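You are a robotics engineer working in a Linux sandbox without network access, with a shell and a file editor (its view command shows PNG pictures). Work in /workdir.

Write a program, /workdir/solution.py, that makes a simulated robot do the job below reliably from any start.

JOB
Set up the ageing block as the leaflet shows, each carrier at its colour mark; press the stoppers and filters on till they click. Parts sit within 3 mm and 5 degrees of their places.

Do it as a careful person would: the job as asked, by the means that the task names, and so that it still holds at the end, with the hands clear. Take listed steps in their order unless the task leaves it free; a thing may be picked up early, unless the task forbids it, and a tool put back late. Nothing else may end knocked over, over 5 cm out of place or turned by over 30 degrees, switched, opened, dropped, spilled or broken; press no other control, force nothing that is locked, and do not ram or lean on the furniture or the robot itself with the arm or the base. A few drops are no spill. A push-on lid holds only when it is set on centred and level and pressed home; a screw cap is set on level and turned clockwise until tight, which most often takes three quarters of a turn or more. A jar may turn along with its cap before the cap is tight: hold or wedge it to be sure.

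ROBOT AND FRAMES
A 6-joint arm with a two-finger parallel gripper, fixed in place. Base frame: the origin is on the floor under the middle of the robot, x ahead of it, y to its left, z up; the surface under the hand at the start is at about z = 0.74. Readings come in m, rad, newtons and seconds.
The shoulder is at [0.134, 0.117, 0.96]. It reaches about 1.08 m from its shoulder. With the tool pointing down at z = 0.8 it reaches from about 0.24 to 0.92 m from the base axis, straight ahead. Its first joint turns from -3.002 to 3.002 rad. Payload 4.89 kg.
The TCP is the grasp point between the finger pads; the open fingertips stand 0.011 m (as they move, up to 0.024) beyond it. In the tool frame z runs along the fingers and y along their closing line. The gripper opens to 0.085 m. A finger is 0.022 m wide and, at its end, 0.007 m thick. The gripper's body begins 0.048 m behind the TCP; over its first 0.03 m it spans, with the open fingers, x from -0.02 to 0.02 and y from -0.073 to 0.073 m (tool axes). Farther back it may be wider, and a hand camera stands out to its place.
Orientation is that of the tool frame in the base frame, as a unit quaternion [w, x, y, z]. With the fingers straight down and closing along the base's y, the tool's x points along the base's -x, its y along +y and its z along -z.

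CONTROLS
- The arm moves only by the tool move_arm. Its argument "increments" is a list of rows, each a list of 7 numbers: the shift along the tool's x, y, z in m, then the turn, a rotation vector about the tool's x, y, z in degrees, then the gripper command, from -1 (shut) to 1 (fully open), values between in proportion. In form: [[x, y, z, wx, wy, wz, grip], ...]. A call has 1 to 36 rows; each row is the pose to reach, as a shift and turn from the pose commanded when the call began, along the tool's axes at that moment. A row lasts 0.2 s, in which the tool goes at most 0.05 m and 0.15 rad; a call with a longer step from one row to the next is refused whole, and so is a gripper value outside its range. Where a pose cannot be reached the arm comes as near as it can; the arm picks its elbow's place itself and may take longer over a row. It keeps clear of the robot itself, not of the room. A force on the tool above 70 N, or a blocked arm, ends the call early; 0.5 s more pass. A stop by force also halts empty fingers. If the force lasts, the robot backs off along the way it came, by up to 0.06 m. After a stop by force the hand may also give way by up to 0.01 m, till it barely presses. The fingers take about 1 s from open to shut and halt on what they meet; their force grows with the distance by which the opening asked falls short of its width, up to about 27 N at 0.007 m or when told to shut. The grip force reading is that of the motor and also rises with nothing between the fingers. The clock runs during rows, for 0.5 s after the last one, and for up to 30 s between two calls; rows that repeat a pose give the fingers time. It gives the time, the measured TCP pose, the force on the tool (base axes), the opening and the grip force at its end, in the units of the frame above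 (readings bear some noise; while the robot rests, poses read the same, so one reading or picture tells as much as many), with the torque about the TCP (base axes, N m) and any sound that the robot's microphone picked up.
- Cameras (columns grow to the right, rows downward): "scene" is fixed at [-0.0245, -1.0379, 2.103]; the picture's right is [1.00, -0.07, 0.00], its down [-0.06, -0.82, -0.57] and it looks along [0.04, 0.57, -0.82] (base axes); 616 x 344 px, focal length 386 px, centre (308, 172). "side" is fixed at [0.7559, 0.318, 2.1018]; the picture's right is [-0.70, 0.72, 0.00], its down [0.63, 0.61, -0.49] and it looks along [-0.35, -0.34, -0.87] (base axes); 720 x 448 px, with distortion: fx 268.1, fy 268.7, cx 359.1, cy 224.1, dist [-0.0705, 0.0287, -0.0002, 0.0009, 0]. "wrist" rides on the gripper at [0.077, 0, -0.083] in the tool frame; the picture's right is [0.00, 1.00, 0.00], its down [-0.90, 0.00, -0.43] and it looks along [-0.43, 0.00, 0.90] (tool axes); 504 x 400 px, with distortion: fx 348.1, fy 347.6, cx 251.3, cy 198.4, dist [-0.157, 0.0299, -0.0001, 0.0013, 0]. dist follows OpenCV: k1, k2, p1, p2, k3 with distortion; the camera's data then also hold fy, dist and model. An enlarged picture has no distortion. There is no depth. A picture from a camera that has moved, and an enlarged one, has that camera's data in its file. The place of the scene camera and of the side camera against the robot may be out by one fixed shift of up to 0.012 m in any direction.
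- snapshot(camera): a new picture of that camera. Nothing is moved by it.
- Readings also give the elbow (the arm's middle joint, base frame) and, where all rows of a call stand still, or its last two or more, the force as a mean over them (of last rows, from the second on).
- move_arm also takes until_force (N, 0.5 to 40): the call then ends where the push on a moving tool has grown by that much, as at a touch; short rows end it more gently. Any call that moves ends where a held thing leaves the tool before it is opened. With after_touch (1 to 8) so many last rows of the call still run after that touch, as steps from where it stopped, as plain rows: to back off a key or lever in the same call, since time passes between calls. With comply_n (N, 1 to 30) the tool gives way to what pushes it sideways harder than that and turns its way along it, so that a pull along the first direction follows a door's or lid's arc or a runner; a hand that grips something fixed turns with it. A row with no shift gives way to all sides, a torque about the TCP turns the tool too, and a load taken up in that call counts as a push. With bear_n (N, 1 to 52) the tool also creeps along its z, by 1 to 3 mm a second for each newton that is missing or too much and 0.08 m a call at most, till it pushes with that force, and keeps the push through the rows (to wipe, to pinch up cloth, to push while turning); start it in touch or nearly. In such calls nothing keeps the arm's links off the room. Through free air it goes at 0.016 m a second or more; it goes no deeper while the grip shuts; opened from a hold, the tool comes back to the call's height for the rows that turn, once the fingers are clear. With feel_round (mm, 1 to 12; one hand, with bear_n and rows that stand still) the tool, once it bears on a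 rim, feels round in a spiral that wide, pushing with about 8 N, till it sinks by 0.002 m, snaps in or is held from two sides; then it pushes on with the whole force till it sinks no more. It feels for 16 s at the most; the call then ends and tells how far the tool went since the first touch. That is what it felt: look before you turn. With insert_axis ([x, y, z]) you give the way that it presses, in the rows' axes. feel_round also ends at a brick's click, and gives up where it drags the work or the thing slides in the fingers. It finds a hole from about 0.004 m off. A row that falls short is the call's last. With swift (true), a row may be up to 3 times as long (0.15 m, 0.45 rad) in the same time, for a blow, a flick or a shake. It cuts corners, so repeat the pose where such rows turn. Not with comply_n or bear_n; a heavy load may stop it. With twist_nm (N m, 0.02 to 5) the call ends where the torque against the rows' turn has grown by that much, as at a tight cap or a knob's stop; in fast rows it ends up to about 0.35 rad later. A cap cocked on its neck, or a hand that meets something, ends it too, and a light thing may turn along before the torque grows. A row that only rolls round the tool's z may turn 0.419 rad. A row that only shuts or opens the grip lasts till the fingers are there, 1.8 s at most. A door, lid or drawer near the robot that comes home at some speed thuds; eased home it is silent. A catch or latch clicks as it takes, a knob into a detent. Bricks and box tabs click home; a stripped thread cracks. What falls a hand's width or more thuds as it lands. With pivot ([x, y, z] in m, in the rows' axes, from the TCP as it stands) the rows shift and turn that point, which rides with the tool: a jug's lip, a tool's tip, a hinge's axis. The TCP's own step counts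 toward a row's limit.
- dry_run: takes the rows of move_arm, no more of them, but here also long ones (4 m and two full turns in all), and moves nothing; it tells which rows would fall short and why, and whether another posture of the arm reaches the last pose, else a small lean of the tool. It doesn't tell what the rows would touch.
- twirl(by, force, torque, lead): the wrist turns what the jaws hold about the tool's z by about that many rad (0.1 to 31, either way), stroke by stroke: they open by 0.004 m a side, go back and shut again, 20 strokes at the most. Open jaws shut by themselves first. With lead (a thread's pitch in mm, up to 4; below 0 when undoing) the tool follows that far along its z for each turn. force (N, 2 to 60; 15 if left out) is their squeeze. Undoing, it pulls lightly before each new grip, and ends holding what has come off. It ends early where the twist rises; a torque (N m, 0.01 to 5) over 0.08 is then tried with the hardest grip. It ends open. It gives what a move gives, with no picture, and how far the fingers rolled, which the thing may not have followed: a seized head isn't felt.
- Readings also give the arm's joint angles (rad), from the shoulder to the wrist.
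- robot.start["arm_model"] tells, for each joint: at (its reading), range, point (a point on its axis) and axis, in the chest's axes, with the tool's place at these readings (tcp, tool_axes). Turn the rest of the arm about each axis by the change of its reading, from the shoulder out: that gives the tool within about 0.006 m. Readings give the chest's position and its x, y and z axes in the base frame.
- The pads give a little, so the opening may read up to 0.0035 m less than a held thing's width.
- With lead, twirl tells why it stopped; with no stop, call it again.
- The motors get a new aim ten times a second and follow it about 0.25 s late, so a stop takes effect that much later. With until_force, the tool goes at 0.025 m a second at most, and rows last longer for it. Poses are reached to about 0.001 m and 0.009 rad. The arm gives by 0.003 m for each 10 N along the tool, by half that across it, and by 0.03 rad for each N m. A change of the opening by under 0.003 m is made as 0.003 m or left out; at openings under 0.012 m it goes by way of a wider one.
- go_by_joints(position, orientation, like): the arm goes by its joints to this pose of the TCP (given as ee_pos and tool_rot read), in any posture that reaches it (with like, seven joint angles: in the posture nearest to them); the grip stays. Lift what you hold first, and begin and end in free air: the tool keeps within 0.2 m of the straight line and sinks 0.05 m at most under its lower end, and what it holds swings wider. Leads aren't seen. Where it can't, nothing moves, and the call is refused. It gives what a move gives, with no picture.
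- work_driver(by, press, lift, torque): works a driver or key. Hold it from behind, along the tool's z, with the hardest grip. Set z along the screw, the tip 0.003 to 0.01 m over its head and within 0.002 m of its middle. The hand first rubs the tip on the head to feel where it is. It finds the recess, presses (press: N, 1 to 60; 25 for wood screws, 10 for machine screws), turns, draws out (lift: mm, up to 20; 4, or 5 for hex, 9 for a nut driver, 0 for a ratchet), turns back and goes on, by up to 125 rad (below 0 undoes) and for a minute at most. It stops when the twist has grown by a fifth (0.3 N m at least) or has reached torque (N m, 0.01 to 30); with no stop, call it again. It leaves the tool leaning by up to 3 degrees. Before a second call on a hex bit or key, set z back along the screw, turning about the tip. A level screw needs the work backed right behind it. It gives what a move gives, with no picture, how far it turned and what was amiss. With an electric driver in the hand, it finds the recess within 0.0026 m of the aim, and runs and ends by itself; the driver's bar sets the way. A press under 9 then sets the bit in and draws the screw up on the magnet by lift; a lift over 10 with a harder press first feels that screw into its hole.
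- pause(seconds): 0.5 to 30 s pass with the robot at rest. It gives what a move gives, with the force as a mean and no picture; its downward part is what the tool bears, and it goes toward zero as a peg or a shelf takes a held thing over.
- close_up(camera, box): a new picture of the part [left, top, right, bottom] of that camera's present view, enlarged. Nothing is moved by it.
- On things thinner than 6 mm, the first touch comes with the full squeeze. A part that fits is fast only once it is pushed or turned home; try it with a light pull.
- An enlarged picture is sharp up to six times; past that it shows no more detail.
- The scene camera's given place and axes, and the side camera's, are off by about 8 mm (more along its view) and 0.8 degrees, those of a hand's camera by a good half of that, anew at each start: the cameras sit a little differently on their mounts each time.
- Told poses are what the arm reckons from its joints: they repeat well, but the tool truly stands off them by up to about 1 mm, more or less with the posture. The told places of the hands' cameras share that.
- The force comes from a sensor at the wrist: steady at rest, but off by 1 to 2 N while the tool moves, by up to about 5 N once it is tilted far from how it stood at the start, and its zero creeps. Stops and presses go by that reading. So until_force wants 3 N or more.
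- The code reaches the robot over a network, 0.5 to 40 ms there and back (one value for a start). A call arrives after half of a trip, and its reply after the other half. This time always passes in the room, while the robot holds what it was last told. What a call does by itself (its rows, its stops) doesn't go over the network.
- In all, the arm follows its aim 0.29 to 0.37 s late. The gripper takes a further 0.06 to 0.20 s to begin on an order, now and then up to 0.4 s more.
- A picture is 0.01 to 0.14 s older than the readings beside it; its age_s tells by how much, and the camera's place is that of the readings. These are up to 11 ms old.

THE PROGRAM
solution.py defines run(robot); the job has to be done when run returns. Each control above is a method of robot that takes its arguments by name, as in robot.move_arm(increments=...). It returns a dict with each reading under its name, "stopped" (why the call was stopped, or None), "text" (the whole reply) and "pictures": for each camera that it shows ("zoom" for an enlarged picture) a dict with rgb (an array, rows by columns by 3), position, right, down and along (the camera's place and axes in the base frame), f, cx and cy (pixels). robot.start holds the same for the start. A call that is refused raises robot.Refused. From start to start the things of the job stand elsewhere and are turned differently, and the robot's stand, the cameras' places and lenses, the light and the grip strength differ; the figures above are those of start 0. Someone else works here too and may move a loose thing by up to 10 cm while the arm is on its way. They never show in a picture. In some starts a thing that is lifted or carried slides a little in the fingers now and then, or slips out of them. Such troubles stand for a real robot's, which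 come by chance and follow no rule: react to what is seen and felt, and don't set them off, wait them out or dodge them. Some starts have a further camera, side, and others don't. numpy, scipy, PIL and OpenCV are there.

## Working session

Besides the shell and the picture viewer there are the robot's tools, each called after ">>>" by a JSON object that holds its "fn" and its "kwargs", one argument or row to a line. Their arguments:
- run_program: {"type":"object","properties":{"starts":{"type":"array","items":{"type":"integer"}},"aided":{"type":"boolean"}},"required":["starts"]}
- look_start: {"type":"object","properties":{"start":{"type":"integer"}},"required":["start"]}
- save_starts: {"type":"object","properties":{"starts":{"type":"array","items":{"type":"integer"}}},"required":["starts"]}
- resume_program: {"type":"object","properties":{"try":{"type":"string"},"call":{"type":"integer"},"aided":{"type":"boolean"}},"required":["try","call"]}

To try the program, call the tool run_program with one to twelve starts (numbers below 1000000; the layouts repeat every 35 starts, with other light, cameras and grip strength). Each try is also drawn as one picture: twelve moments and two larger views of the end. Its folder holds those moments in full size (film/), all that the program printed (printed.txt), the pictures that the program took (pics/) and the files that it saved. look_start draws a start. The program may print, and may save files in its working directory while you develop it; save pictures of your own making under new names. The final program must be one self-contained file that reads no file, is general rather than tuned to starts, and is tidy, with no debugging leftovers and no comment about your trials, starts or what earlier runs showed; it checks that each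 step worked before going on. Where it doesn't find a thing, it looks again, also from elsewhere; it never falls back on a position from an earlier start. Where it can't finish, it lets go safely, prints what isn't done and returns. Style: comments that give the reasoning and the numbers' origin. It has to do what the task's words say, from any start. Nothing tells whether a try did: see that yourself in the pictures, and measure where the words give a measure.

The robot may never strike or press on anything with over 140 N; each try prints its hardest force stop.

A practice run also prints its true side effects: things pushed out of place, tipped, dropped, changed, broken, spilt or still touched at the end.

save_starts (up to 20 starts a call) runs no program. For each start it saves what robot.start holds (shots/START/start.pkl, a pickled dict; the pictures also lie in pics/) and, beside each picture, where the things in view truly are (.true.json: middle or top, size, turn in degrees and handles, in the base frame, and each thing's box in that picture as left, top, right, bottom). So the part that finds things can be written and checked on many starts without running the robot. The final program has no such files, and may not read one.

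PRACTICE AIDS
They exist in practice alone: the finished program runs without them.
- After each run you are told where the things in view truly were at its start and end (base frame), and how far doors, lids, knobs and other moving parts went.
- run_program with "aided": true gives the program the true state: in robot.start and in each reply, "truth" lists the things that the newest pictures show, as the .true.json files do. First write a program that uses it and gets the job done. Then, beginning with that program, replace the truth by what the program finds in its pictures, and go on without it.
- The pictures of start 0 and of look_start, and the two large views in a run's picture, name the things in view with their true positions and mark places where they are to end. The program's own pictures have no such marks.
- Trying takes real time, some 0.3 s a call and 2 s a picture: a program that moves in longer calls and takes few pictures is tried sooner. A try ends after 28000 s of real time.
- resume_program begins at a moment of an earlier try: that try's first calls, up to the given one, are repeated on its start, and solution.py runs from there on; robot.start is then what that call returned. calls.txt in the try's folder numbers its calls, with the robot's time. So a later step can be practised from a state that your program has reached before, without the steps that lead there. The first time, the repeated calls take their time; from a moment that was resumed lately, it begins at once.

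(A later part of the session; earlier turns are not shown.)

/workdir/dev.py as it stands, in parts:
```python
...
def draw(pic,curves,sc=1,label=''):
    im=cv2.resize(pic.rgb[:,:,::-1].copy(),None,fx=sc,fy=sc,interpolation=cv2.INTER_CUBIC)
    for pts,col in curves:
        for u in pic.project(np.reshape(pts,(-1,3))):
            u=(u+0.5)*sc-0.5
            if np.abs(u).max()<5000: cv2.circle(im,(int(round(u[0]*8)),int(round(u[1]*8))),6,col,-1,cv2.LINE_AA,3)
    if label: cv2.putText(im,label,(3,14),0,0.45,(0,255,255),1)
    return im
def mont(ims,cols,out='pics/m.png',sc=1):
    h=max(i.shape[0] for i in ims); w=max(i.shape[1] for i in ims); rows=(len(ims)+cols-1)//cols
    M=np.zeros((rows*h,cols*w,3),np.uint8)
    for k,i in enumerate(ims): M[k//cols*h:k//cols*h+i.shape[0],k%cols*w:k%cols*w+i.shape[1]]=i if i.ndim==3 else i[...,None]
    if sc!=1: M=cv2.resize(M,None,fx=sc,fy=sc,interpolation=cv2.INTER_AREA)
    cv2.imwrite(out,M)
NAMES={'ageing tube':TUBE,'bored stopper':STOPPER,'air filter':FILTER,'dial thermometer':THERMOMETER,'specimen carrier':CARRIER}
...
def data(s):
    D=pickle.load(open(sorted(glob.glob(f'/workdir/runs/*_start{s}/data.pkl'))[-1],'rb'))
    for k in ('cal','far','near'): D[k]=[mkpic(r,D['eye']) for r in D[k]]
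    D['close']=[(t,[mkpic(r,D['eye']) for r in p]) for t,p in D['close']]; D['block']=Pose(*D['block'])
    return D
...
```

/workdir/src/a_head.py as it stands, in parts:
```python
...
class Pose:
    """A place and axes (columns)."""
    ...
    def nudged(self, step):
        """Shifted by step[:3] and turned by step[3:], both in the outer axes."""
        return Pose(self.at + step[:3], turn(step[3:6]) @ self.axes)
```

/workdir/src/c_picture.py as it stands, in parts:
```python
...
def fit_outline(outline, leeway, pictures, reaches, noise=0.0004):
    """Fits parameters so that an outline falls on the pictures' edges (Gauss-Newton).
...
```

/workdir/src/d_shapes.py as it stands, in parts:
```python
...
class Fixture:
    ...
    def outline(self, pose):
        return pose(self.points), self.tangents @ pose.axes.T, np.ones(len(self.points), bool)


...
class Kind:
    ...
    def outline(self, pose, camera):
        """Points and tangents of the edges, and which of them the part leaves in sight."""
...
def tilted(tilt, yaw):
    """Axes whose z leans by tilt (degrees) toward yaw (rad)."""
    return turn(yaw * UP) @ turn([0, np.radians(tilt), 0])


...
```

```bash
cd /workdir && cat src/d_shapes.py src/e_world.py
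```

```text
# ---------------------------------------------------------------- the things' shapes
# All sizes were measured on enlarged pictures of the parts.

class Fixture:
    """The block or a board: boxes to keep clear of, and the outline of its level top."""

    def __init__(self, name, top, boxes, holes):
        self.name, self.top, self.holes = name, top, np.array(holes)
        self.boxes = [np.array(box) for box in boxes]
        (x0, y0, _), (x1, y1, _) = self.boxes[0]
        self.points, self.tangents = joined(
            [rectangle(x0, x1, y0, y1, 0, 0.005)]
            + [circle((x, 0, 0), radius, max(int(2200 * radius), 12)) for x, radius in holes])

    def outline(self, pose):
        return pose(self.points), self.tangents @ pose.axes.T, np.ones(len(self.points), bool)


# A fixture's origin is the middle of its top, x along its holes, with the small hole at +x.
BLOCK = Fixture("ageing block", 0.797,
                [((-0.115, -0.03, -0.057), (0.115, 0.03, 0)), ((-0.13, -0.055, -0.057), (0.13, 0.055, -0.045))],
                [(-0.082, 0.0168), (-0.022, 0.0168), (0.038, 0.0168), (0.090, 0.0031)])
TUBE_BOARD = Fixture("tube board", 0.778,
                     [((-0.1, -0.025, -0.03), (0.1, 0.025, 0)), ((-0.105, -0.13, -0.038), (0.105, 0.04, -0.03))],
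                     [(-0.07, 0.017), (0.0, 0.017), (0.07, 0.017)])
CARRIER_BOARD = Fixture("carrier board", 0.778,
                        [((-0.125, -0.02, -0.03), (0.125, 0.02, 0)), ((-0.13, -0.13, -0.038), (0.13, 0.04, -0.03))],
                        [(-0.10, 0.0125), (-0.03, 0.0125), (0.04, 0.0125), (0.105, 0.0031)])
BOARD = 0.008


class Kind:
    """A part that is round about its z axis; z points up when it sits in the block.

    solids: stacked cylinders (from z, to z, radius). rims: circles that show (z, radius).
    rests: how it can rest on a level top (tilt in degrees, height of its middle)."""

    def __init__(self, name, solids, rims, rests, glass=False, plates=None):
        self.name, self.solids, self.rests, self.glass = name, np.array(solids), rests, glass
        self.half = self.solids[:, 1].max()
        self.radius = self.solids[:, 2].max()
        self.plates = plates
        self.rims = joined([circle((0, 0, z), r, int(np.clip(2400 * r, 12, 36))) for z, r in rims])
        # The side lines, as height and radius; where they lie depends on the line of sight.
        self.sides = np.array([(z, r) for low, high, r in solids if high - low > 0.005
                               for z in span(low + 0.0015, high - 0.0015, max(0.002, (high - low) / 24))])

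    def outline(self, pose, camera):
        """Points and tangents of the edges, and which of them the part leaves in sight."""
        eye = pose.inverse()(camera)
        toward, far = np.arctan2(eye[1], eye[0]), np.hypot(eye[0], eye[1])
        # The rims are turned toward the camera, so that the part's own spin doesn't count.
        spin = np.column_stack([level(toward), level(toward + np.pi / 2), UP])
        curves = [(self.rims[0] @ spin.T, self.rims[1] @ spin.T)]
        z, r = self.sides.T
        for sign in (-1, 1):
            around = toward + sign * np.arccos(np.minimum(r / max(far, 1e-6), 1))
            curves.append((r[:, None] * level(around) + z[:, None] * UP, np.tile(UP, (len(z), 1))))
        if self.plates is not None:
            curves.append(self.plates)
        points, tangents = joined(curves)
        seen = np.ones(len(points), bool) if self.glass else ~self.hides(points, eye)
        # An edge that runs along the line of sight shows no direction.
        seen &= np.abs((unit(eye - points) * tangents).sum(1)) < 0.985
        return pose(points), tangents @ pose.axes.T, seen

    def hides(self, points, eye, inset=0.0003):
        """Whether the lines from points to eye (both in the part's frame) pass through the part."""
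        way = eye - points
        rise = np.where(np.abs(way[:, 2]) < 1e-9, 1e-9, way[:, 2])
        closest = -(points[:, :2] * way[:, :2]).sum(1) / np.maximum((way[:, :2] ** 2).sum(1), 1e-12)
        hidden = np.zeros(len(points), bool)
        for low, high, radius in self.solids:
            a, b = (low + inset - points[:, 2]) / rise, (high - inset - points[:, 2]) / rise
            first, last = np.maximum(np.minimum(a, b), 0), np.minimum(np.maximum(a, b), 1)
            at = np.clip(closest, first, last)
            hidden |= (first < last) & (norm(points[:, :2] + at[:, None] * way[:, :2]) < radius - inset)
        return hidden

    def spheres(self):
        """Centres and radii of spheres that about fill the part."""
        return np.array([(0, 0, z, r) for low, high, r in self.solids
                         for z in span(min(low + r, (low + high) / 2), max(high - r, (low + high) / 2), 0.012)])


def specimen_outline():
    """The upper ends and the necks of the two dumb-bell strips that hang on a carrier."""
    half = [(0.0068, 0.0), (0.0068, -0.013), (0.003, -0.024), (0.003, -0.042)]
    line = [(-x, z) for x, z in half[::-1]] + half
    return joined([polyline([(x, y, z) for x, z in line], 0.003) for y in (-0.0085, 0.0085)])


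THERMOMETER = Kind("thermometer", [(-0.0435, 0.0315, 0.002), (0.0315, 0.0435, 0.0145)],
                   [(-0.0435, 0.0015), (0.0315, 0.0143), (0.0432, 0.0141)], [(81, 0.009)])
TUBE = Kind("tube", [(-0.055, 0.055, 0.016)],
            [(-0.055, 0.0157), (0.045, 0.016), (0.051, 0.016), (0.055, 0.0157)],
            [(0, 0.055), (90, 0.016)], glass=True)
CARRIER = Kind("carrier", [(-0.075, -0.072, 0.012), (-0.072, 0.075, 0.004)],
               [(-0.072, 0.012), (0.045, 0.004), (0.060, 0.004), (0.0745, 0.0035)],
               [(0, 0.075), (93, 0.009)], plates=specimen_outline())
STOPPER = Kind("stopper", [(-0.014, 0.0, 0.0128), (0.0, 0.014, 0.018)],
               [(-0.014, 0.0045), (-0.011, 0.0128), (0.0, 0.018), (0.014, 0.018), (0.014, 0.0045)],
               [(0, 0.014), (70, 0.016), (90, 0.018), (180, 0.014)])
FILTER = Kind("filter", [(-0.012, 0.001, 0.008), (0.001, 0.012, 0.012)],
              [(-0.012, 0.0045), (-0.012, 0.0078), (0.0014, 0.0117), (0.0116, 0.0117), (0.012, 0.0095)],
              [(0, 0.012), (74, 0.011), (90, 0.012), (180, 0.012)])


def tilted(tilt, yaw):
    """Axes whose z leans by tilt (degrees) toward yaw (rad)."""
    return turn(yaw * UP) @ turn([0, np.radians(tilt), 0])


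class Part:
    def __init__(self, kind, pose, colour=None):
        self.kind, self.pose, self.colour = kind, pose, colour
        self.placed = False

    def __str__(self):
        return f"{self.colour} {self.kind.name}" if self.colour else self.kind.name


# ---------------------------------------------------------------- room to move

def hand_spheres(opening):
    """Spheres (centre in the tool frame, radius) that cover the hand; the fingers come first."""
    half, tip = opening / 2, tip_depth(opening)
    finger = [(x, half + y, tip, 0.0) for x in (-0.0105, 0.0105) for y in (0.0, 0.007)]
    finger += [(x, half + r, tip - back, r) for x in (-0.007, 0.0, 0.007)
               for back, r in ((0.004, 0.004), (0.011, 0.004), (0.019, 0.005), (0.029, 0.006))]
    finger += [(x, half + 0.014, tip - 0.049, 0.014) for x in (-0.005, 0.005)]
    finger += [(0.0, y, z, 0.021) for y in (0.022, 0.043 + 0.11 * opening) for z in (-0.067, -0.087)]
    body = [(0.0, 0.0, -0.068, 0.021)] + [(0.0, 0.0, z, 0.043) for z in span(-0.27, -0.105, 0.03)]
    body += [(0.083, 0.0, -0.095, 0.023), (0.055, 0.0, -0.11, 0.012)]
    body += [(-0.043, y, z, 0.017) for y in (-0.009, 0.009) for z in (-0.09, -0.11)]
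    return np.array(finger + [(x, -y, z, r) for x, y, z, r in finger] + body)


FINGER_SPHERES = 44


def arm_spheres(q):
    """Centres and radii of spheres over the wrist and the forearm."""
    elbow, first, second, third = forward(q)[2]
    links = [(second, third, (-0.2, 0.2, 0.6), 0.045), (first, second, (-0.1, 0.3, 0.65), 0.048),
             (first, elbow, (0.12, 0.25, 0.4, 0.6), 0.045)]
    return (np.stack([a + (b - a) * share for a, b, shares, _ in links for share in shares], -2),
            np.array([radius for _, _, shares, radius in links for _ in shares]))


class World:
    """What is known to stand on the bench."""

    CELL = 0.008

    def __init__(self):
        self.fixtures, self.parts = {}, []
        self.clutter = None
        self.corner = np.array([-0.4, -1.4, BENCH])

    def solids(self, skip=()):
        """Each solid's pose and half sizes: three for a box, radius and half height if round."""
        for fixture, pose in self.fixtures.items():
            for low, high in fixture.boxes:
                yield Pose(pose((low + high) / 2), pose.axes), (high - low) / 2
        for part in self.parts:
            if part not in skip and part.pose is not None:
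                for low, high, radius in part.kind.solids:
                    yield (Pose(part.pose((low + high) / 2 * UP), part.pose.axes),
                           np.array([radius, (high - low) / 2]))
                if part.kind.plates is not None:
                    yield Pose(part.pose(-0.035 * UP), part.pose.axes), np.array([0.011, 0.035])

    def gaps(self, points, skip=(), within=0.09):
        """Distances from points to the nearest known thing, the bench top aside."""
        flat = points.reshape(-1, 3)
        gap = np.full(len(flat), within)
        for pose, half in self.solids(skip):
            near = np.flatnonzero((np.abs(flat - pose.at) < norm(half) + within).all(1))
            local = np.abs((flat[near] - pose.at) @ pose.axes)
            if len(half) == 2:
                local = np.stack([np.hypot(local[:, 0], local[:, 1]), local[:, 2]], 1)
            over = local - half
            gap[near] = np.minimum(gap[near], norm(np.maximum(over, 0)) + np.minimum(over.max(1), 0))
        return gap.reshape(points.shape[:-1])

    def clutter_gaps(self, points):
        """Distances from points to whatever else the stereo pictures showed."""
        if self.clutter is None:
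            return np.ones(points.shape[:-1])
        cells = (points.reshape(-1, 3) - self.corner) / self.CELL - 0.5
        return ndimage.map_coordinates(self.clutter, cells.T, order=1, mode="nearest").reshape(points.shape[:-1])

    def set_clutter(self, points):
        """Takes all beneath these points as solid."""
        shape = (225, 350, 70)
        cells = np.floor((points - self.corner) / self.CELL).astype(int)
        cells = cells[((cells >= 0) & (cells < shape)).all(1)]
        top = np.full(shape[:2], -1)
        np.maximum.at(top, (cells[:, 0], cells[:, 1]), cells[:, 2])
        top = ndimage.grey_closing(top, size=5)
        free = np.arange(shape[2]) > top[..., None]
        if not free.all():
            self.clutter = ((ndimage.distance_transform_edt(free) - 0.5) * self.CELL).astype(np.float32)

    def room(self, q, opening, skip=(), load=None):
        """The least clearance of the fingers and of the rest of the robot at joint angles q (n, 6).

        load: spheres of a held part, in the tool frame; they count with the rest."""
        at, axes, _ = forward(q)
        spheres = hand_spheres(opening) if load is None else np.vstack([hand_spheres(opening), load])
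        links, link_radii = arm_spheres(q)
        centres = np.concatenate([at[:, None] + spheres[:, :3] @ axes.transpose(0, 2, 1), links], 1)
        radii = np.concatenate([spheres[:, 3], link_radii])
        gap = np.minimum(self.gaps(centres, skip), centres[..., 2] - BENCH) - radii
        other = self.clutter_gaps(centres) - radii
        # The stereo points are only good to some 8 mm, so fingers may come that much nearer.
        return (np.minimum(gap, other + 0.008)[:, :FINGER_SPHERES].min(1),
                np.minimum(gap, other)[:, FINGER_SPHERES:].min(1))

    def in_sight(self, points, camera, skip=()):
        """Whether no known thing stands between each point and the camera (glass doesn't count)."""
        skip = list(skip) + [part for part in self.parts if part.kind.glass]
        steps = np.concatenate([span(0.004, 0.06, 0.004), span(0.066, 0.2, 0.007)])
        line = points[..., None, :] + steps[:, None] * unit(camera - points)[..., None, :]
        return self.gaps(line, skip, within=0.002).min(-1) > 0

    def floor(self, point):
        """The height of the top under a point: the bench, or a board."""
        for fixture, pose in self.fixtures.items():
            low, high = fixture.boxes[1]
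            local = pose.inverse()(point)
            if (local[:2] > low[:2]).all() and (local[:2] < high[:2]).all():
                return fixture.top + high[2]
        return BENCH
```

```bash
cd /workdir && cat src/f_motion.py src/g_survey.py
```

```text
# ---------------------------------------------------------------- moving and looking

class Trouble(Exception):
    """A step that didn't work and may be tried again."""


OPEN = 0.085
# Moves across the bench pass above this height: the finished block's filters reach 0.92.
CRUISE = 0.95
# The wrist camera in the tool frame, and its lean toward the fingers (from the robot's data).
LENS, LENS_LEAN = np.array([0.077, 0.0, -0.083]), 25.5
# What is looked at is put this many degrees above the picture's middle, clear of the fingers.
AIM_HIGH = 9.5


def hand_axes(yaw, lean):
    """Fingers down, leaning by lean (degrees) toward yaw (rad), the camera on the other side."""
    lean = np.radians(lean)
    z = np.sin(lean)[..., None] * level(yaw) - np.cos(lean)[..., None] * UP
    return frame(z, level(yaw + np.pi / 2))


def bearing(point):
    return np.arctan2(point[1] - SHOULDER[1], point[0] - SHOULDER[0])


class Arm:
    def __init__(self, robot, world):
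        self.robot, self.world = robot, world
        self.reading = robot.start
        self.eye = np.zeros(6)
        self.asked = OPEN
        self.held, self.hold = None, None

    @property
    def pose(self):
        w, x, y, z = self.reading["tool_rot"]
        return Pose(self.reading["ee_pos"], Rotation.from_quat([x, y, z, w]).as_matrix())

    @property
    def joints(self):
        return np.delete(self.reading["joint angles"], 2)

    @property
    def opening(self):
        return self.reading["opening"]

    @property
    def force(self):
        return np.array(self.reading["contact_force"])

    def load(self):
        """Spheres over the held part, in the tool frame."""
        if self.held is None:
            return None
        spheres = self.held.kind.spheres()
        return np.column_stack([self.hold(spheres[:, :3]), spheres[:, 3]])

    def rows(self, poses, rest=1, **options):
        """One call of move_arm through these poses, reckoned from the present reading."""
        back = self.pose.inverse()
        grip = 2 * self.asked / OPEN - 1
        steps = [back * pose for pose in poses]
        rows = [[*map(float, step.at), *map(float, np.degrees(rotvec(step.axes))), float(grip)] for step in steps]
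        try:
            self.reading = self.robot.move_arm(increments=rows + rows[-1:] * rest, **options)
        except self.robot.Refused as refusal:
            raise Trouble(f"a move was refused ({refusal})")
        return self.reading["stopped"]

    def follow(self, poses, **options):
        """Goes through poses in calls of at most 34 rows and well under half a turn."""
        while poses:
            turned = [norm(rotvec(self.pose.axes.T @ pose.axes)) > 2.6 for pose in poses[:34]]
            count = max(turned.index(True), 1) if any(turned) else 34
            # Each call begins from a reading, which may be a little off the last row.
            first = self.between(self.pose, poses[0], 0.049, 0.147)
            if self.rows(first + poses[1:count], **options):
                return self.reading["stopped"]
            poses = poses[count:]
        return None

    @staticmethod
    def between(start, goal, step=0.04, swing=0.12):
        shift, spin = goal.at - start.at, rotvec(goal.axes @ start.axes.T)
        count = int(np.ceil(max(norm(shift) / step, norm(spin) / swing, 1e-6)))
        return [start.nudged(np.concatenate([shift, spin]) * k / count) for k in range(1, count + 1)]

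    def line(self, goal, step=0.03, **options):
        """Goes straight to goal; tells why it stopped short, if it did."""
        return self.follow(self.between(self.pose, goal, step), **options)

    def settle(self, goal, within=0.0003):
        """Takes out what is left between the reading and goal."""
        for _ in range(3):
            if norm(goal.at - self.pose.at) < within and norm(rotvec(goal.axes @ self.pose.axes.T)) < 0.003:
                break
            self.line(goal)

    def set_fingers(self, opening):
        self.asked = float(np.clip(opening, 0, OPEN))
        self.rows([self.pose], rest=2)

    def lowest(self, q):
        at, axes, _ = forward(q)
        spheres = hand_spheres(self.opening)
        spheres = spheres if self.held is None else np.vstack([spheres, self.load()])
        return (at[:, None, 2] + axes[:, 2] @ spheres[:, :3].T - spheres[:, 3]).min(1)

    def clearance(self, q):
        return np.minimum(*self.world.room(q, self.opening, (self.held,), self.load()))

    def raised(self, pose, height):
        """Joint angles for the pose lifted till the hand is above height, drawn in if out of reach."""
        q = inverse(pose.at, pose.axes)[0]
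        lift = max(height - self.lowest(q[None])[0], 0)
        for back in span(0, 0.3, 0.02):
            q, fits = inverse(pose.at + lift * UP - back * level(bearing(pose.at)), pose.axes)
            if fits:
                break
        return q

    def route(self, goal):
        """Joint angles along a way to goal: direct if that is clear, else by way of greater heights."""
        start, end = inverse(self.pose.at, self.pose.axes)[0], inverse(goal.at, goal.axes)[0]
        ends = self.clearance(np.array([start, end]))
        best = None
        for height in (0.0, CRUISE, CRUISE + 0.06, CRUISE + 0.12, CRUISE + 0.2):
            corners = [start, self.raised(self.pose, height), self.raised(goal, height), end]
            legs = [a + (b - a) * span(0, 1, 0.015 / max(np.abs(b - a) @ [1, 1, 0.7, 0.3, 0.3, 0.15], 0.015))[1:, None]
                    for a, b in zip(corners, corners[1:])]
            path = np.vstack(legs)
            at = forward(path)[0]
            # Near its ends the way can't have more room than they have.
            wanted = np.minimum(0.03, np.minimum(ends[0] - 0.003 + 0.1 * norm(at - at[0]),
                                                 ends[1] - 0.003 + 0.1 * norm(at - at[-1])))
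            short = (wanted - self.clearance(path)).max()
            # Things may have been moved, so a long way across never runs low.
            if norm(at[0, :2] - at[-1, :2]) > 0.1 or np.abs(end - start)[5] > 0.8:
                short = max(short, CRUISE - 0.03 - self.lowest(legs[1]).min())
            if best is None or short < best[0]:
                best = short, path
            if short <= 0:
                break
        if best[0] > 0.02:
            raise Trouble("there is no clear way for the arm")
        return best[1]

    def travel(self, goal):
        """Goes to goal through free air."""
        at, axes, _ = forward(self.route(goal))
        path, poses = [Pose(a, b) for a, b in zip(at, axes)] + [goal], [self.pose]
        for here, then in zip(path, path[1:]):
            if norm(then.at - poses[-1].at) > 0.045 or norm(rotvec(then.axes @ poses[-1].axes.T)) > 0.135:
                poses.append(here)
        stopped = self.follow(poses[1:] + [goal])
        if stopped:
            raise Trouble(f"the arm was stopped on its way ({stopped})")

    def snapshot(self):
        return Picture(self.robot.snapshot(camera="wrist")["pictures"]["wrist"], self.pose, self.opening, self.eye)

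    def close_up(self, points, margin):
        """An enlarged picture of these points with margin (m) around them."""
        lens = self.robot.start["pictures"]["wrist"]
        size = np.array(lens["rgb"].shape[1::-1])
        tool = self.pose
        camera = Pose(tool(LENS), tool.axes @ turn([0, -np.radians(LENS_LEAN), 0]) @ turn(np.pi / 2 * UP))
        local = (camera * Pose(self.eye[:3], turn(self.eye[3:]))).inverse()(np.reshape(points, (-1, 3)))
        depth = np.maximum(local[:, 2:], 0.03)
        plane = np.clip(np.vstack([(local[:, :2] + sign * margin) / depth for sign in (-1, 1)]), -1, 1)
        pixels = plane * (1 + lens["dist"][0] * (plane ** 2).sum(1, keepdims=True)) * lens["f"] + (lens["cx"], lens["cy"])
        # Past six times an enlargement shows no more.
        half = size / 2 * np.clip((np.ptp(pixels, axis=0) / size).max(), 1 / 6, 1)
        middle = np.clip((pixels.min(0) + pixels.max(0)) / 2, half, size - half)
        box = [int(round(v)) for v in (*(middle - half), *(middle + half))]
        return Picture(self.robot.close_up(camera="wrist", box=box)["pictures"]["zoom"], tool, self.opening, self.eye)

    def viewpoints(self, target, distances, slants=(15, 27, 39, 51, 62), yaws=span(-100, 100, 20)):
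        """Free poses that look at target: (tool pose, direction of sight) for each."""
        distance, slant, yaw = grid(distances, slants, yaws).T
        yaw = bearing(target) + np.radians(yaw)
        sight = hand_axes(yaw, slant)[..., 2]
        axes = hand_axes(yaw, slant + AIM_HIGH - LENS_LEAN)
        at = target - distance[:, None] * sight - axes @ LENS
        q, fits = inverse(at, axes)
        fits[fits] = (self.clearance(q[fits]) > 0.025) & (self.lowest(q[fits]) > 0.885)
        return [(Pose(a, b), s) for a, b, s in zip(at[fits], axes[fits], sight[fits])]

    def effort(self, pose):
        """How far the joints have to turn to get there."""
        return np.abs(inverse(pose.at, pose.axes)[0] - self.joints) @ [1, 1, 0.7, 0.4, 0.4, 0.3]


# ---------------------------------------------------------------- maps of level planes

class Chart:
    """A level grid over the bench, onto which pictures are laid."""

    def __init__(self, middle, yaw, size, cell):
        self.cell = cell
        self.shape = tuple(int(length / cell) for length in size)
        self.axes = turn(yaw * UP)
        self.yaw = yaw
        self.corner = np.asarray(middle) * (1, 1, 0) - self.axes[:, :2] @ (np.array(self.shape) * cell / 2)

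    def points(self, z, cells=None):
        cells = np.moveaxis(np.indices(self.shape), 0, -1) if cells is None else np.asarray(cells)
        return self.corner + z * UP + self.cell * cells @ self.axes[:, :2].T

    def cells(self, points):
        return (points - self.corner) @ self.axes[:, :2] / self.cell

    def pixels(self, picture, z):
        """Where each cell lies in the picture, by the plane's homography."""
        plane = np.column_stack([self.cell * self.axes[:, :2], self.corner + z * UP - picture.camera.at])
        across, down, depth = (picture.camera.axes.T @ plane).astype(np.float32)
        i, j = np.arange(self.shape[0], dtype=np.float32)[:, None], np.arange(self.shape[1], dtype=np.float32)
        far = np.maximum(depth[0] * i + depth[1] * j + depth[2], 1e-3)
        return np.stack([(row[0] * i + row[1] * j + row[2]) / far * np.float32(picture.f) + np.float32(middle)
                         for row, middle in zip((across, down), picture.centre)], -1)

    def edges(self, pictures, z):
        """The pictures' mean edge directions, as they would run if they lay at height z."""
        total, count = np.zeros(self.shape, np.complex64), np.zeros(self.shape, np.float32)
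        for picture in pictures:
            pixels = self.pixels(picture, z)
            rows, columns = picture.index(pixels)
            i, j = np.nonzero(picture.open[rows, columns][:-1, :-1])
            field = picture.edges(1.2)[rows[i, j], columns[i, j]]
            slope = np.sqrt(field)
            first, second = pixels[i + 1, j] - pixels[i, j], pixels[i, j + 1] - pixels[i, j]
            laid = (slope.real * first[:, 0] + slope.imag * first[:, 1]
                    + 1j * (slope.real * second[:, 0] + slope.imag * second[:, 1])) ** 2
            # Near views are sharper and count more.
            weight = np.minimum(np.abs(first[:, 0] * second[:, 1] - first[:, 1] * second[:, 0])
                                / (self.cell * 900) ** 2, 1)
            total[i, j] += weight * laid / (np.abs(laid) + 1e-9) * np.abs(field)
            count[i, j] += weight
        return total / np.maximum(count, 0.15)

    def scan(self, field, points, tangents, yaws, most):
        """The best places of a level outline in a field of edges: (score, point, yaw) for each."""
        spectrum = np.fft.fft2(field)
        best, best_yaw = np.full(self.shape, -1.0, np.float32), np.zeros(self.shape)
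        for yaw in yaws:
            axes = turn((yaw - self.yaw) * UP)
            cells = np.round(points @ axes[:2].T / self.cell).astype(int)
            along = tangents @ axes[:2].T
            stencil = np.zeros(self.shape, np.complex64)
            np.add.at(stencil, tuple(cells.T), -(along[:, 0] + 1j * along[:, 1]) ** 2 / len(points))
            score = np.fft.ifft2(spectrum * np.conj(np.fft.fft2(stencil))).real
            best_yaw[score > best] = yaw
            best = np.maximum(best, score)
        peaks = np.argwhere(best == ndimage.maximum_filter(best, int(0.025 / self.cell)))
        peaks = peaks[np.argsort(-best[tuple(peaks.T)])[:most]]
        return [(best[tuple(cell)], self.points(0, cell), best_yaw[tuple(cell)]) for cell in peaks]


def scan_fixture(fixture, chart, pictures, yaws=np.radians(np.arange(0, 360, 4))):
    """The likeliest pose of a fixture on the chart, and its score."""
    field = chart.edges(pictures, fixture.top)
    score, at, yaw = chart.scan(field, fixture.points, fixture.tangents, yaws, 1)[0]
    return Pose(at + fixture.top * UP, turn(yaw * UP)), score


def fit_fixture(fixture, pose, pictures, reaches=(0.005, 0.003, 0.0015, 0.001), height=0.001):
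    x, _, shares = fit_outline(lambda x, picture: fixture.outline(pose.nudged(x)),
                               [0.005, 0.005, height, 0, 0, 0.05], pictures, reaches)
    return pose.nudged(x), shares


# ---------------------------------------------------------------- first look round

def overlook(arm, yaw, radius, height, lean):
    """A picture from above the bench, with the camera at this radius and height."""
    axes = hand_axes(yaw, lean)
    arm.travel(Pose(SHOULDER * (1, 1, 0) + radius * level(yaw) + height * UP - axes @ LENS, axes))
    return arm.snapshot()


def find_block(arm):
    """Pans along the bench from high up till the block shows."""
    first, best = bearing(arm.pose.at), (None, 0)
    for off in (0, -30, 30, -60, 60, -90, 90, -120, 120):
        yaw = np.clip(first + np.radians(off), -2.0, 2.0)
        picture = overlook(arm, yaw, 0.48, 1.30, 12)
        chart = Chart(SHOULDER + 0.72 * level(yaw), yaw, (0.8, 1.0), 0.0025)
        pose, _ = scan_fixture(BLOCK, chart, [picture])
        pose, shares = fit_fixture(BLOCK, pose, [picture], height=0.012)
        score = shares[0] * picture.shows(pose(BLOCK.points)).mean()
        best = max(best, (pose, score), key=lambda found: found[1])
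        if score > 0.75:
            break
    if best[1] < 0.5:
        raise Trouble("the ageing block is not to be seen")
    return Pose(best[0].at * (1, 1, 0) + BLOCK.top * UP, best[0].axes)


def calibrate(arm, block):
    """Finds how the camera truly sits on the hand, from views of the block from all round.

    A shift of the camera turns with the hand and one of the block doesn't, so views from many
    sides tell them apart. Returns the block's pose and the pictures."""
    views = [view for view in arm.viewpoints(block.at, (0.26, 0.30, 0.34), (12, 25, 38, 50))
             if arm.lowest(inverse(view[0].at, view[0].axes)[0][None])[0] > 0.95]
    pictures, traced = [], []
    for yaw, slant in ((-80, 25), (-40, 50), (0, 12), (0, 50), (40, 50), (80, 25), (40, 12)):
        wanted = hand_axes(bearing(block.at) + np.radians(yaw), slant)
        pose, _ = min(views, key=lambda view: angle(view[1], wanted[:, 2])
                      + 0.4 * angle(view[0].axes[:, 1], wanted[:, 1]) + 30 * abs(view[0].at[2] - 1.03))
        arm.travel(pose)
        picture = arm.close_up(block(grid((-0.13, 0.13), (-0.055, 0.04), (-0.045, 0))), 0.012)
        yaws = np.arctan2(block.axes[1, 0], block.axes[0, 0]) + np.radians(span(-6, 6, 2))
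        seen, _ = scan_fixture(BLOCK, Chart(block.at, 0, (0.4, 0.4), 0.0015), [picture], yaws)
        seen, shares = fit_fixture(BLOCK, seen, [picture], height=0.012)
        if shares[0] > 0.5 and norm(seen.at - block.at) < 0.05:
            pictures.append(picture), traced.append(picture.project(seen(BLOCK.points[::8])))
    if len(pictures) < 4:
        raise Trouble("the block can't be made out from near by")

    def seen_as(x, picture):
        """The block's pose as the uncorrected camera would have it, for block step and eye x."""
        return picture.camera * (picture.told * Pose(x[6:9], turn(x[9:]))).inverse() * block.nudged(x[:6])

    # The mount is off by some 5 mm (more along its view) and half a degree; the block's height is known.
    leeway = np.array([0.02, 0.02, 0.0005, 1e-5, 1e-5, 0.1, 0.005, 0.005, 0.012, 0.01, 0.01, 0.01])
    rough = least_squares(lambda x: np.concatenate(
        [x / leeway] + [(picture.project(seen_as(x, picture)(BLOCK.points[::8])) - pixels).ravel()
                        for picture, pixels in zip(pictures, traced)]), np.zeros(12), x_scale=leeway).x
    fine, _, _ = fit_outline(lambda x, picture: BLOCK.outline(seen_as(rough + x, picture)),
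                             leeway, pictures, (0.002, 0.001, 0.001))
    x = rough + fine
    arm.eye = x[6:]
    for picture in pictures:
        picture.mount(arm.eye)
    return block.nudged(x[:6]), pictures


def survey(arm, middle, turned=0.0):
    """Two rows of overlapping pictures of the bench on both sides of the bearing middle."""
    far = [overlook(arm, middle + np.radians(off + turned), 0.66, 1.20, 7) for off in span(-42, 42, 10.5)[::-1]]
    near = [overlook(arm, middle + np.radians(off + turned), 0.44, 1.20, 1) for off in span(-42, 42, 14)]
    return far, near
```

```bash
cd /workdir && cat dev.py drv/collect.py mont.py
```

```text
import glob,pickle,json,time,sys
for _f in sorted(glob.glob('/workdir/src/*.py')): exec(compile(open(_f).read(),_f,'exec'))
np.set_printoptions(precision=4,suppress=True,linewidth=170)
def draw(pic,curves,sc=1,label=''):
    im=cv2.resize(pic.rgb[:,:,::-1].copy(),None,fx=sc,fy=sc,interpolation=cv2.INTER_CUBIC)
    for pts,col in curves:
        for u in pic.project(np.reshape(pts,(-1,3))):
            u=(u+0.5)*sc-0.5
            if np.abs(u).max()<5000: cv2.circle(im,(int(round(u[0]*8)),int(round(u[1]*8))),6,col,-1,cv2.LINE_AA,3)
    if label: cv2.putText(im,label,(3,14),0,0.45,(0,255,255),1)
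    return im
def mont(ims,cols,out='pics/m.png',sc=1):
    h=max(i.shape[0] for i in ims); w=max(i.shape[1] for i in ims); rows=(len(ims)+cols-1)//cols
    M=np.zeros((rows*h,cols*w,3),np.uint8)
    for k,i in enumerate(ims): M[k//cols*h:k//cols*h+i.shape[0],k%cols*w:k%cols*w+i.shape[1]]=i if i.ndim==3 else i[...,None]
    if sc!=1: M=cv2.resize(M,None,fx=sc,fy=sc,interpolation=cv2.INTER_AREA)
    cv2.imwrite(out,M)
NAMES={'ageing tube':TUBE,'bored stopper':STOPPER,'air filter':FILTER,'dial thermometer':THERMOMETER,'specimen carrier':CARRIER}
def mkpic(r,eye): return Picture(r['data'],Pose(r['at'],r['axes']),r['opening'],eye)
def data(s):
    D=pickle.load(open(sorted(glob.glob(f'/workdir/runs/*_start{s}/data.pkl'))[-1],'rb'))
    for k in ('cal','far','near'): D[k]=[mkpic(r,D['eye']) for r in D[k]]
    D['close']=[(t,[mkpic(r,D['eye']) for r in p]) for t,p in D['close']]; D['block']=Pose(*D['block'])
    return D
def have(): return sorted({int(f.split('start')[1].split('/')[0]) for f in glob.glob('/workdir/runs/*/data.pkl')})
import pickle,time
def run(robot):
    t0=time.time(); world=World(); arm=Arm(robot,world); T={}
    oi=Picture.__init__
    def init(s,data,tool,opening,eye):
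        oi(s,data,tool,opening,eye); s.raw=dict(data=data,at=tool.at,axes=tool.axes,opening=opening)
    Picture.__init__=init
    class Spy:
        start=robot.start; Refused=robot.Refused
        def __getattr__(s,n):
            def f(**k):
                r=getattr(robot,n)(**k)
                for t in r.get('truth') or []:
                    if 'centre' in t: T[t['name'],tuple(np.round(t['centre'],2))]=t
                return r
            return f
    arm.robot=Spy()
    block=find_block(arm); world.fixtures[BLOCK]=block
    block,cal=calibrate(arm,block); world.fixtures[BLOCK]=block
    far,near=survey(arm,bearing(block.at))
    D=dict(eye=arm.eye,block=(block.at,block.axes),cal=[p.raw for p in cal],far=[p.raw for p in far],near=[p.raw for p in near],close=[])
    names={'ageing tube':.075,'bored stopper':.04,'air filter':.04,'dial thermometer':.06,'specimen carrier':.08}
    L=sorted([t for t in T.values() if t['name'] in names],key=lambda t:bearing(t['centre'])); D['truth']=list(T.values())
    for t in L:
        c=np.array(t['centre'])
        V=[v for v in arm.viewpoints(c,(0.28,0.34,0.40),(15,27,39,51),span(-60,60,20)) if arm.lowest(inverse(v[0].at,v[0].axes)[0][None])[0]>(0.96 if norm(v[0].at[:2]-c[:2])>0.1 else 1.0)]
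        pics=[]
        for yaw,sl in ((30,39),(-30,27)):
            w=hand_axes(bearing(c)+np.radians(yaw),sl)[:,2]
            pose,_=min(V,key=lambda v:angle(v[1],w)+100*norm(v[0].at-c))
            arm.travel(pose); pics.append(arm.close_up(c,names[t['name']]).raw)
        D['close'].append((t,pics))
    pickle.dump(D,open('data.pkl','wb'))
    print(len(L),len(cal),np.round(block.at,4),np.round(arm.eye*1000,1),round(time.time()-t0))
import sys,cv2,numpy as np
# mont.py out cols scale rot files...
out,cols,sc,rot=sys.argv[1],int(sys.argv[2]),float(sys.argv[3]),int(sys.argv[4])
ims=[]
for f in sys.argv[5:]:
    im=cv2.imread(f)
    if rot: im=im[::-1,::-1].copy()
    im=cv2.resize(im,None,fx=sc,fy=sc,interpolation=cv2.INTER_CUBIC if sc>1 else cv2.INTER_AREA)
    p=f.split('/'); cv2.putText(im,(p[1]+' ' if len(p)>2 else '')+p[-1][:-4],(3,12),0,0.4,(0,255,255),1)
    ims.append(im)
h=max(i.shape[0] for i in ims); w=max(i.shape[1] for i in ims)
rows=(len(ims)+cols-1)//cols
M=np.zeros((rows*h,cols*w,3),np.uint8)
for k,i in enumerate(ims): M[k//cols*h:k//cols*h+i.shape[0],k%cols*w:k%cols*w+i.shape[1]]=i
cv2.imwrite(out,M)
```

```bash
cd /workdir && cat > t.py <<'E'
from dev import *
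D=data(7)
mont([draw(p,[]) for p in D['far']+D['near']],4,sc=0.9)
for t in D['truth']: print(t['name'],np.round(t['centre'],3),{k:v for k,v in t.items() if k not in('name','centre','box')})
E
python3 t.py; ls start0 start0/pics
```

```text
ageing block [ 0.689 -0.261  0.768] {'size': [0.26, 0.11, 0.057], 'yaw': -179.0, 'tilt': 0, 'foot_top_z': [0.74, 0.797]}
ageing tube [0.818 0.044 0.756] {'size': [0.032, 0.032, 0.11], 'yaw': 106.0, 'tilt': 90, 'foot_top_z': [0.736, 0.776]}
specimen carrier [ 0.721 -0.479  0.823] {'size': [0.024, 0.024, 0.15], 'yaw': -90.0, 'tilt': 0, 'foot_top_z': [0.748, 0.898]}
ageing tube [0.892 0.003 0.755] {'size': [0.032, 0.032, 0.11], 'yaw': 94.0, 'tilt': 90, 'foot_top_z': [0.733, 0.778]}
specimen carrier [ 0.721 -0.549  0.823] {'size': [0.024, 0.024, 0.15], 'yaw': -90.0, 'tilt': 0, 'foot_top_z': [0.748, 0.898]}
ageing tube [ 0.649 -0.017  0.803] {'size': [0.032, 0.032, 0.11], 'yaw': -166.0, 'tilt': 0, 'foot_top_z': [0.748, 0.858]}
specimen carrier [ 0.721 -0.409  0.823] {'size': [0.024, 0.024, 0.15], 'yaw': -90.0, 'tilt': 0, 'foot_top_z': [0.748, 0.898]}
dial thermometer [ 0.567 -0.414  0.753] {'size': [0.029, 0.029, 0.087], 'yaw': -118.0, 'tilt': 87, 'foot_top_z': [0.736, 0.77]}
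bored stopper [0.644 0.053 0.762] {'size': [0.036, 0.036, 0.028], 'yaw': 95.0, 'tilt': 0, 'foot_top_z': [0.748, 0.776]}
air filter [ 0.801 -0.397  0.752] {'size': [0.024, 0.024, 0.024], 'yaw': -139.0, 'tilt': 0, 'foot_top_z': [0.74, 0.764]}
bored stopper [ 0.653 -0.143  0.754] {'size': [0.036, 0.036, 0.028], 'yaw': -71.0, 'tilt': 0, 'foot_top_z': [0.74, 0.768]}
air filter [ 0.512 -0.456  0.751] {'size': [0.024, 0.024, 0.024], 'yaw': 134.0, 'tilt': 74, 'foot_top_z': [0.734, 0.767]}
bored stopper [ 0.555 -0.135  0.754] {'size': [0.036, 0.036, 0.028], 'yaw': -104.0, 'tilt': 0, 'foot_top_z': [0.74, 0.768]}
air filter [ 0.592 -0.633  0.76 ] {'size': [0.024, 0.024, 0.024], 'yaw': 40.0, 'tilt': 0, 'foot_top_z': [0.748, 0.772]}
ageing leaflet [ 0.947 -0.251  0.873] {'size': [0.42, 0.193, 0.265], 'yaw': -90.0, 'tilt': 0, 'foot_top_z': [0.74, 1.005]}
tube board [0.662 0.065 0.759] {'size': [0.21, 0.17, 0.038], 'yaw': -92.0, 'tilt': 0, 'foot_top_z': [0.74, 0.778]}
carrier board [ 0.676 -0.509  0.759] {'size': [0.26, 0.17, 0.038], 'yaw': -90.0, 'tilt': 0, 'foot_top_z': [0.74, 0.778]}
brown kit box lid flap [0.69  0.227 0.741] {'handles': [[0.69, 0.212, 0.741]], 'moves': 'turns', 'axis': [-1.0, 0.0, 0.0], 'pivot': [0.69, 0.249, 0.741], 'now': 0.0, 'shut_open': [90.0, 0.0]}
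blue lab shirt [0.919 0.129 0.786] {'corners': [[0.999, 0.224, 0.745], [0.873, 0.246, 0.75], [0.831, 0.043, 0.808], [1.014, 0.027, 0.755]], 'top_z': 0.881, 'own_corners': [[1.017, 0.086, 0.742], [0.985, 0.105, 0.741], [1.015, 0.169, 0.771], [1.014, 0.155, 0.744]], 'lies_open': 0.13, 'neck': [0.86, 0.15, 0.819]}
label printer plug [ 1.135 -0.25   0.888] {'size': [0.036, 0.04, 0.043], 'yaw': 90.0, 'tilt': 90, 'foot_top_z': [0.868, 0.908]}
blue plug [ 0.606 -0.701  0.746] {'size': [0.013, 0.013, 0.062], 'yaw': 1.0, 'tilt': 90, 'foot_top_z': [0.739, 0.754]}
blue plug [ 0.642 -0.701  0.746] {'size': [0.013, 0.013, 0.062], 'yaw': 1.0, 'tilt': 90, 'foot_top_z': [0.739, 0.754]}
start0:
pics

start0/pics:
000_scene.json
000_scene.png
000_side.json
000_side.png
000_wrist.json
000_wrist.png
```

View /workdir/pics/m.png

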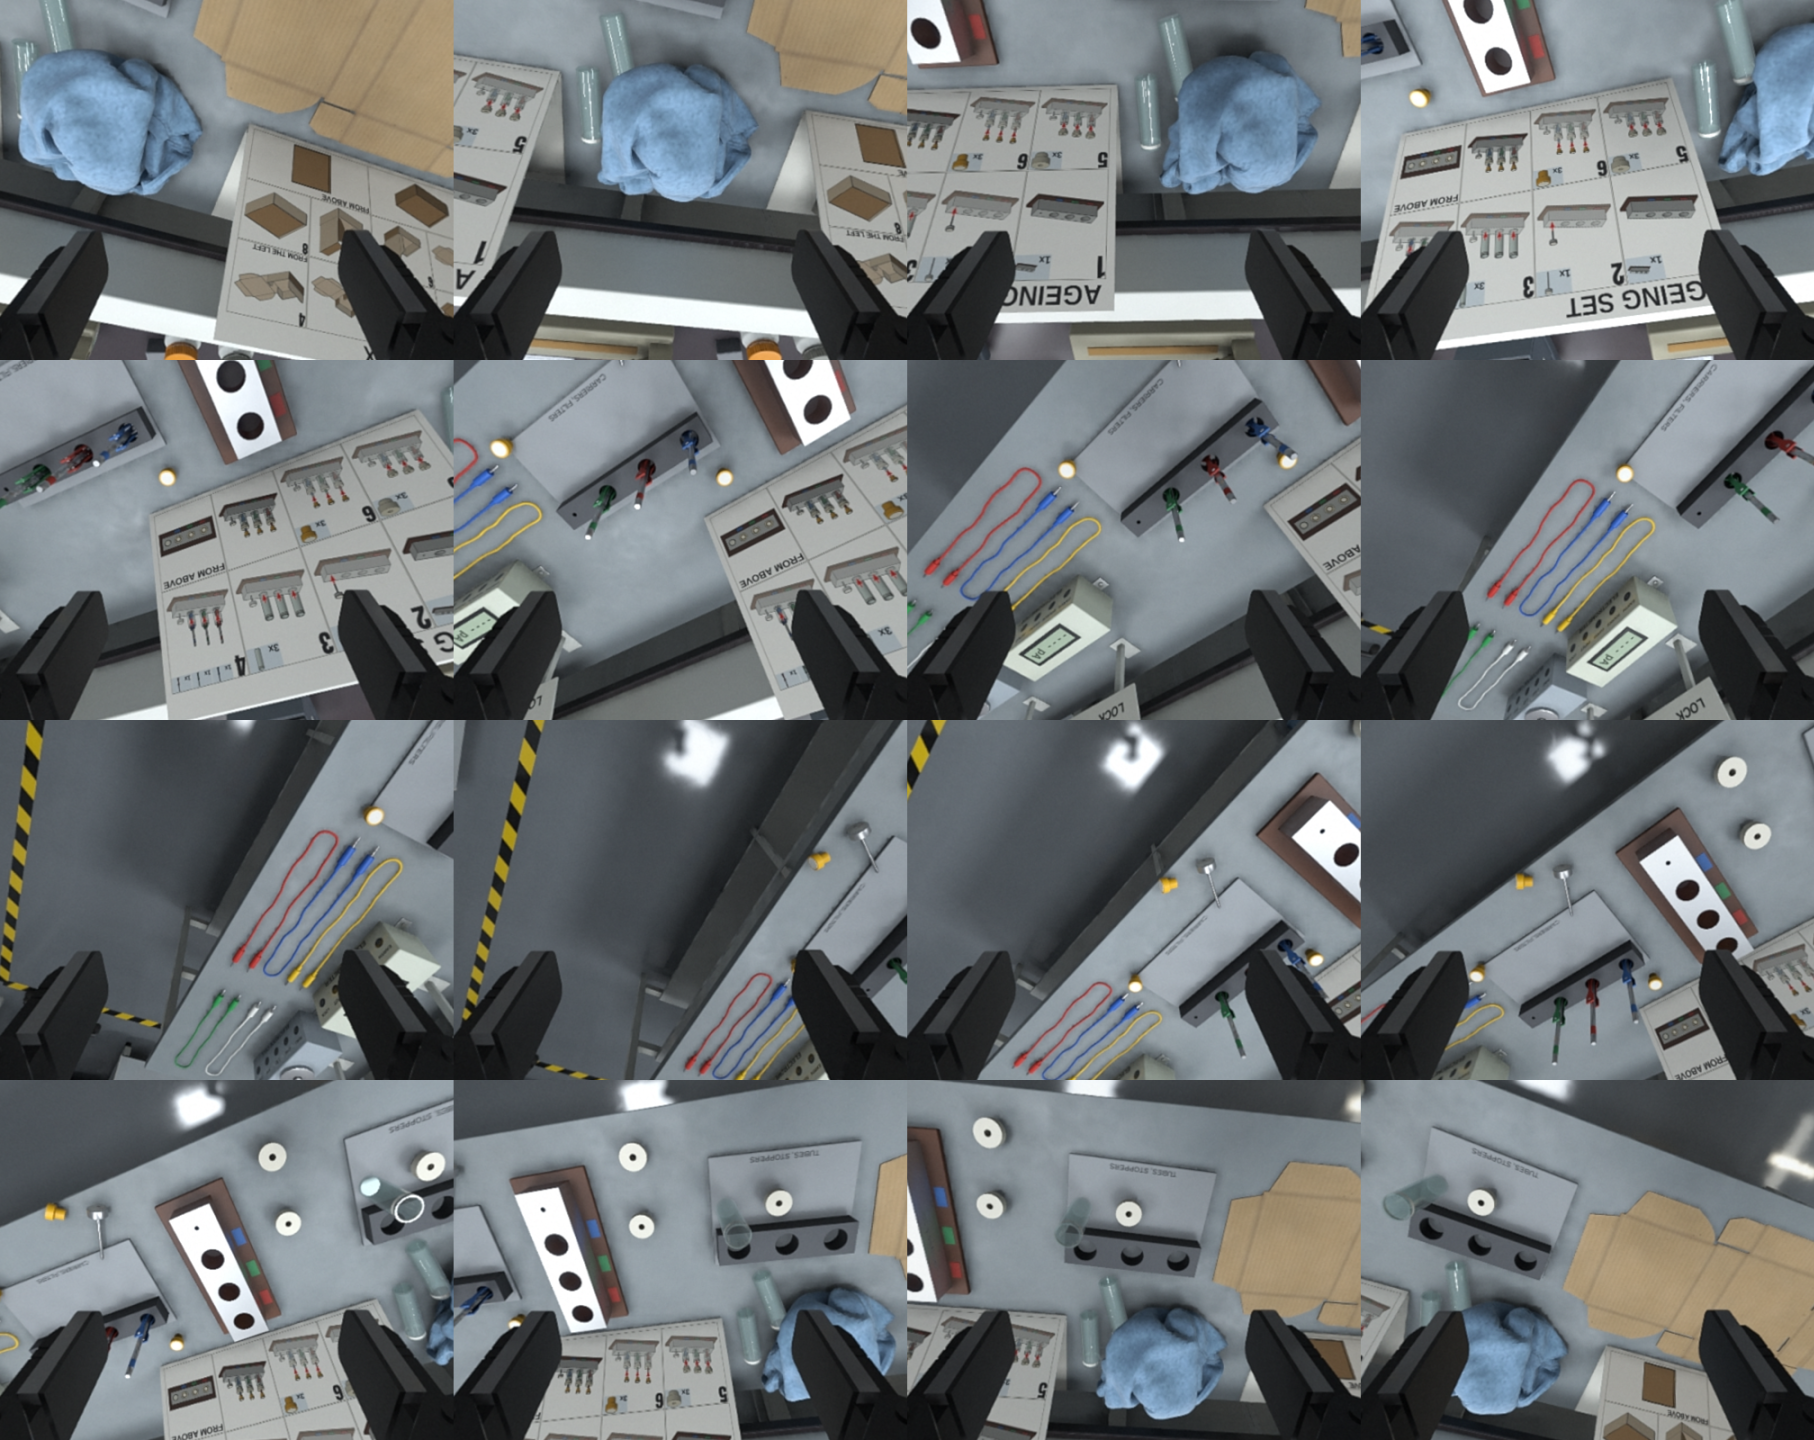

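```bash
cd /workdir && cat >> dev.py <<'E'
def tpose(t):
    "pose from truth (yaw convention: axis leans toward yaw-90?)"
    return Pose(t['centre'],tilted(t['tilt'],np.radians(t['yaw'])))
E
cat > t.py <<'E'
from dev import *
D=data(7)
ims=[]
for t,P in D['close']:
    k=NAMES[t['name']]
    best=None
    for dy in ((0,) if t['tilt']<3 else (0,90,180,270)):
        p0=Pose(t['centre'],tilted(t['tilt'],np.radians(t['yaw']+dy)))
        x,dev,sh=fit_outline(lambda x,pic:k.outline(p0.nudged(x),pic.camera.at),[.003]*3+[.05]*3,P,(.003,.002,.001,.0006))
        if best is None or sh.sum()>best[0]: best=sh.sum(),dy,p0.nudged(x),x,sh
    _,dy,p,x,sh=best
    print(t['name'],t['tilt'],dy,x[:3]*1000,np.degrees(x[3:]),sh)
    o=k.outline(p,P[0].camera.at)
    ims.append(draw(P[0],[(o[0][o[2]],(0,0,255))],1,t['name']))
mont(ims[:12],4,sc=0.95)
E
python3 t.py
```

```text
air filter 0 0 [-0.7074  0.4614 -0.1339] [ 0.5525  0.838  -0.0008] [0.9401 0.9723]
air filter 74 90 [-0.336   0.6938 -0.4414] [ 2.376  -0.7665  4.1071] [0.9092 0.9777]
specimen carrier 0 0 [-0.6686  0.5112  2.1428] [ 0.0473 -0.02   -0.191 ] [0.5821 0.6495]
dial thermometer 87 270 [-0.7695  0.1799 -0.7152] [ 0.2201  0.5107 -0.881 ] [0.7704 0.7689]
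specimen carrier 0 0 [-0.8171  0.4705  2.5001] [-0.0184 -0.1757  0.197 ] [0.5521 0.6867]
specimen carrier 0 0 [-0.4607  0.4531  2.2042] [-0.0742 -0.133  -0.3228] [0.5295 0.647 ]
air filter 0 0 [-1.6739  0.8915  0.8725] [-0.0191  0.9954  0.0007] [0.9482 0.9836]
bored stopper 0 0 [-0.6639  0.8495  0.1808] [ 0.2038  0.0017 -0.0001] [0.9641 0.9774]
bored stopper 0 0 [-0.896   0.3221 -0.3872] [-0.1478 -0.0563  0.    ] [0.9683 0.9882]
ageing tube 0 0 [-0.6592  0.3422  0.8994] [ 0.048  -0.2549 -0.    ] [0.7633 0.7429]
ageing tube 90 270 [0.5029 1.2184 0.3779] [-0.0652  0.9273  0.5226] [0.5443 0.2627]
ageing tube 90 270 [ 1.4062  1.2394 -0.2429] [-0.2342  0.8174  0.2765] [0.5537 0.1766]
bored stopper 0 0 [-0.8743  0.6654  0.0752] [-0.0458 -0.0259 -0.    ] [0.9726 0.9689]
```

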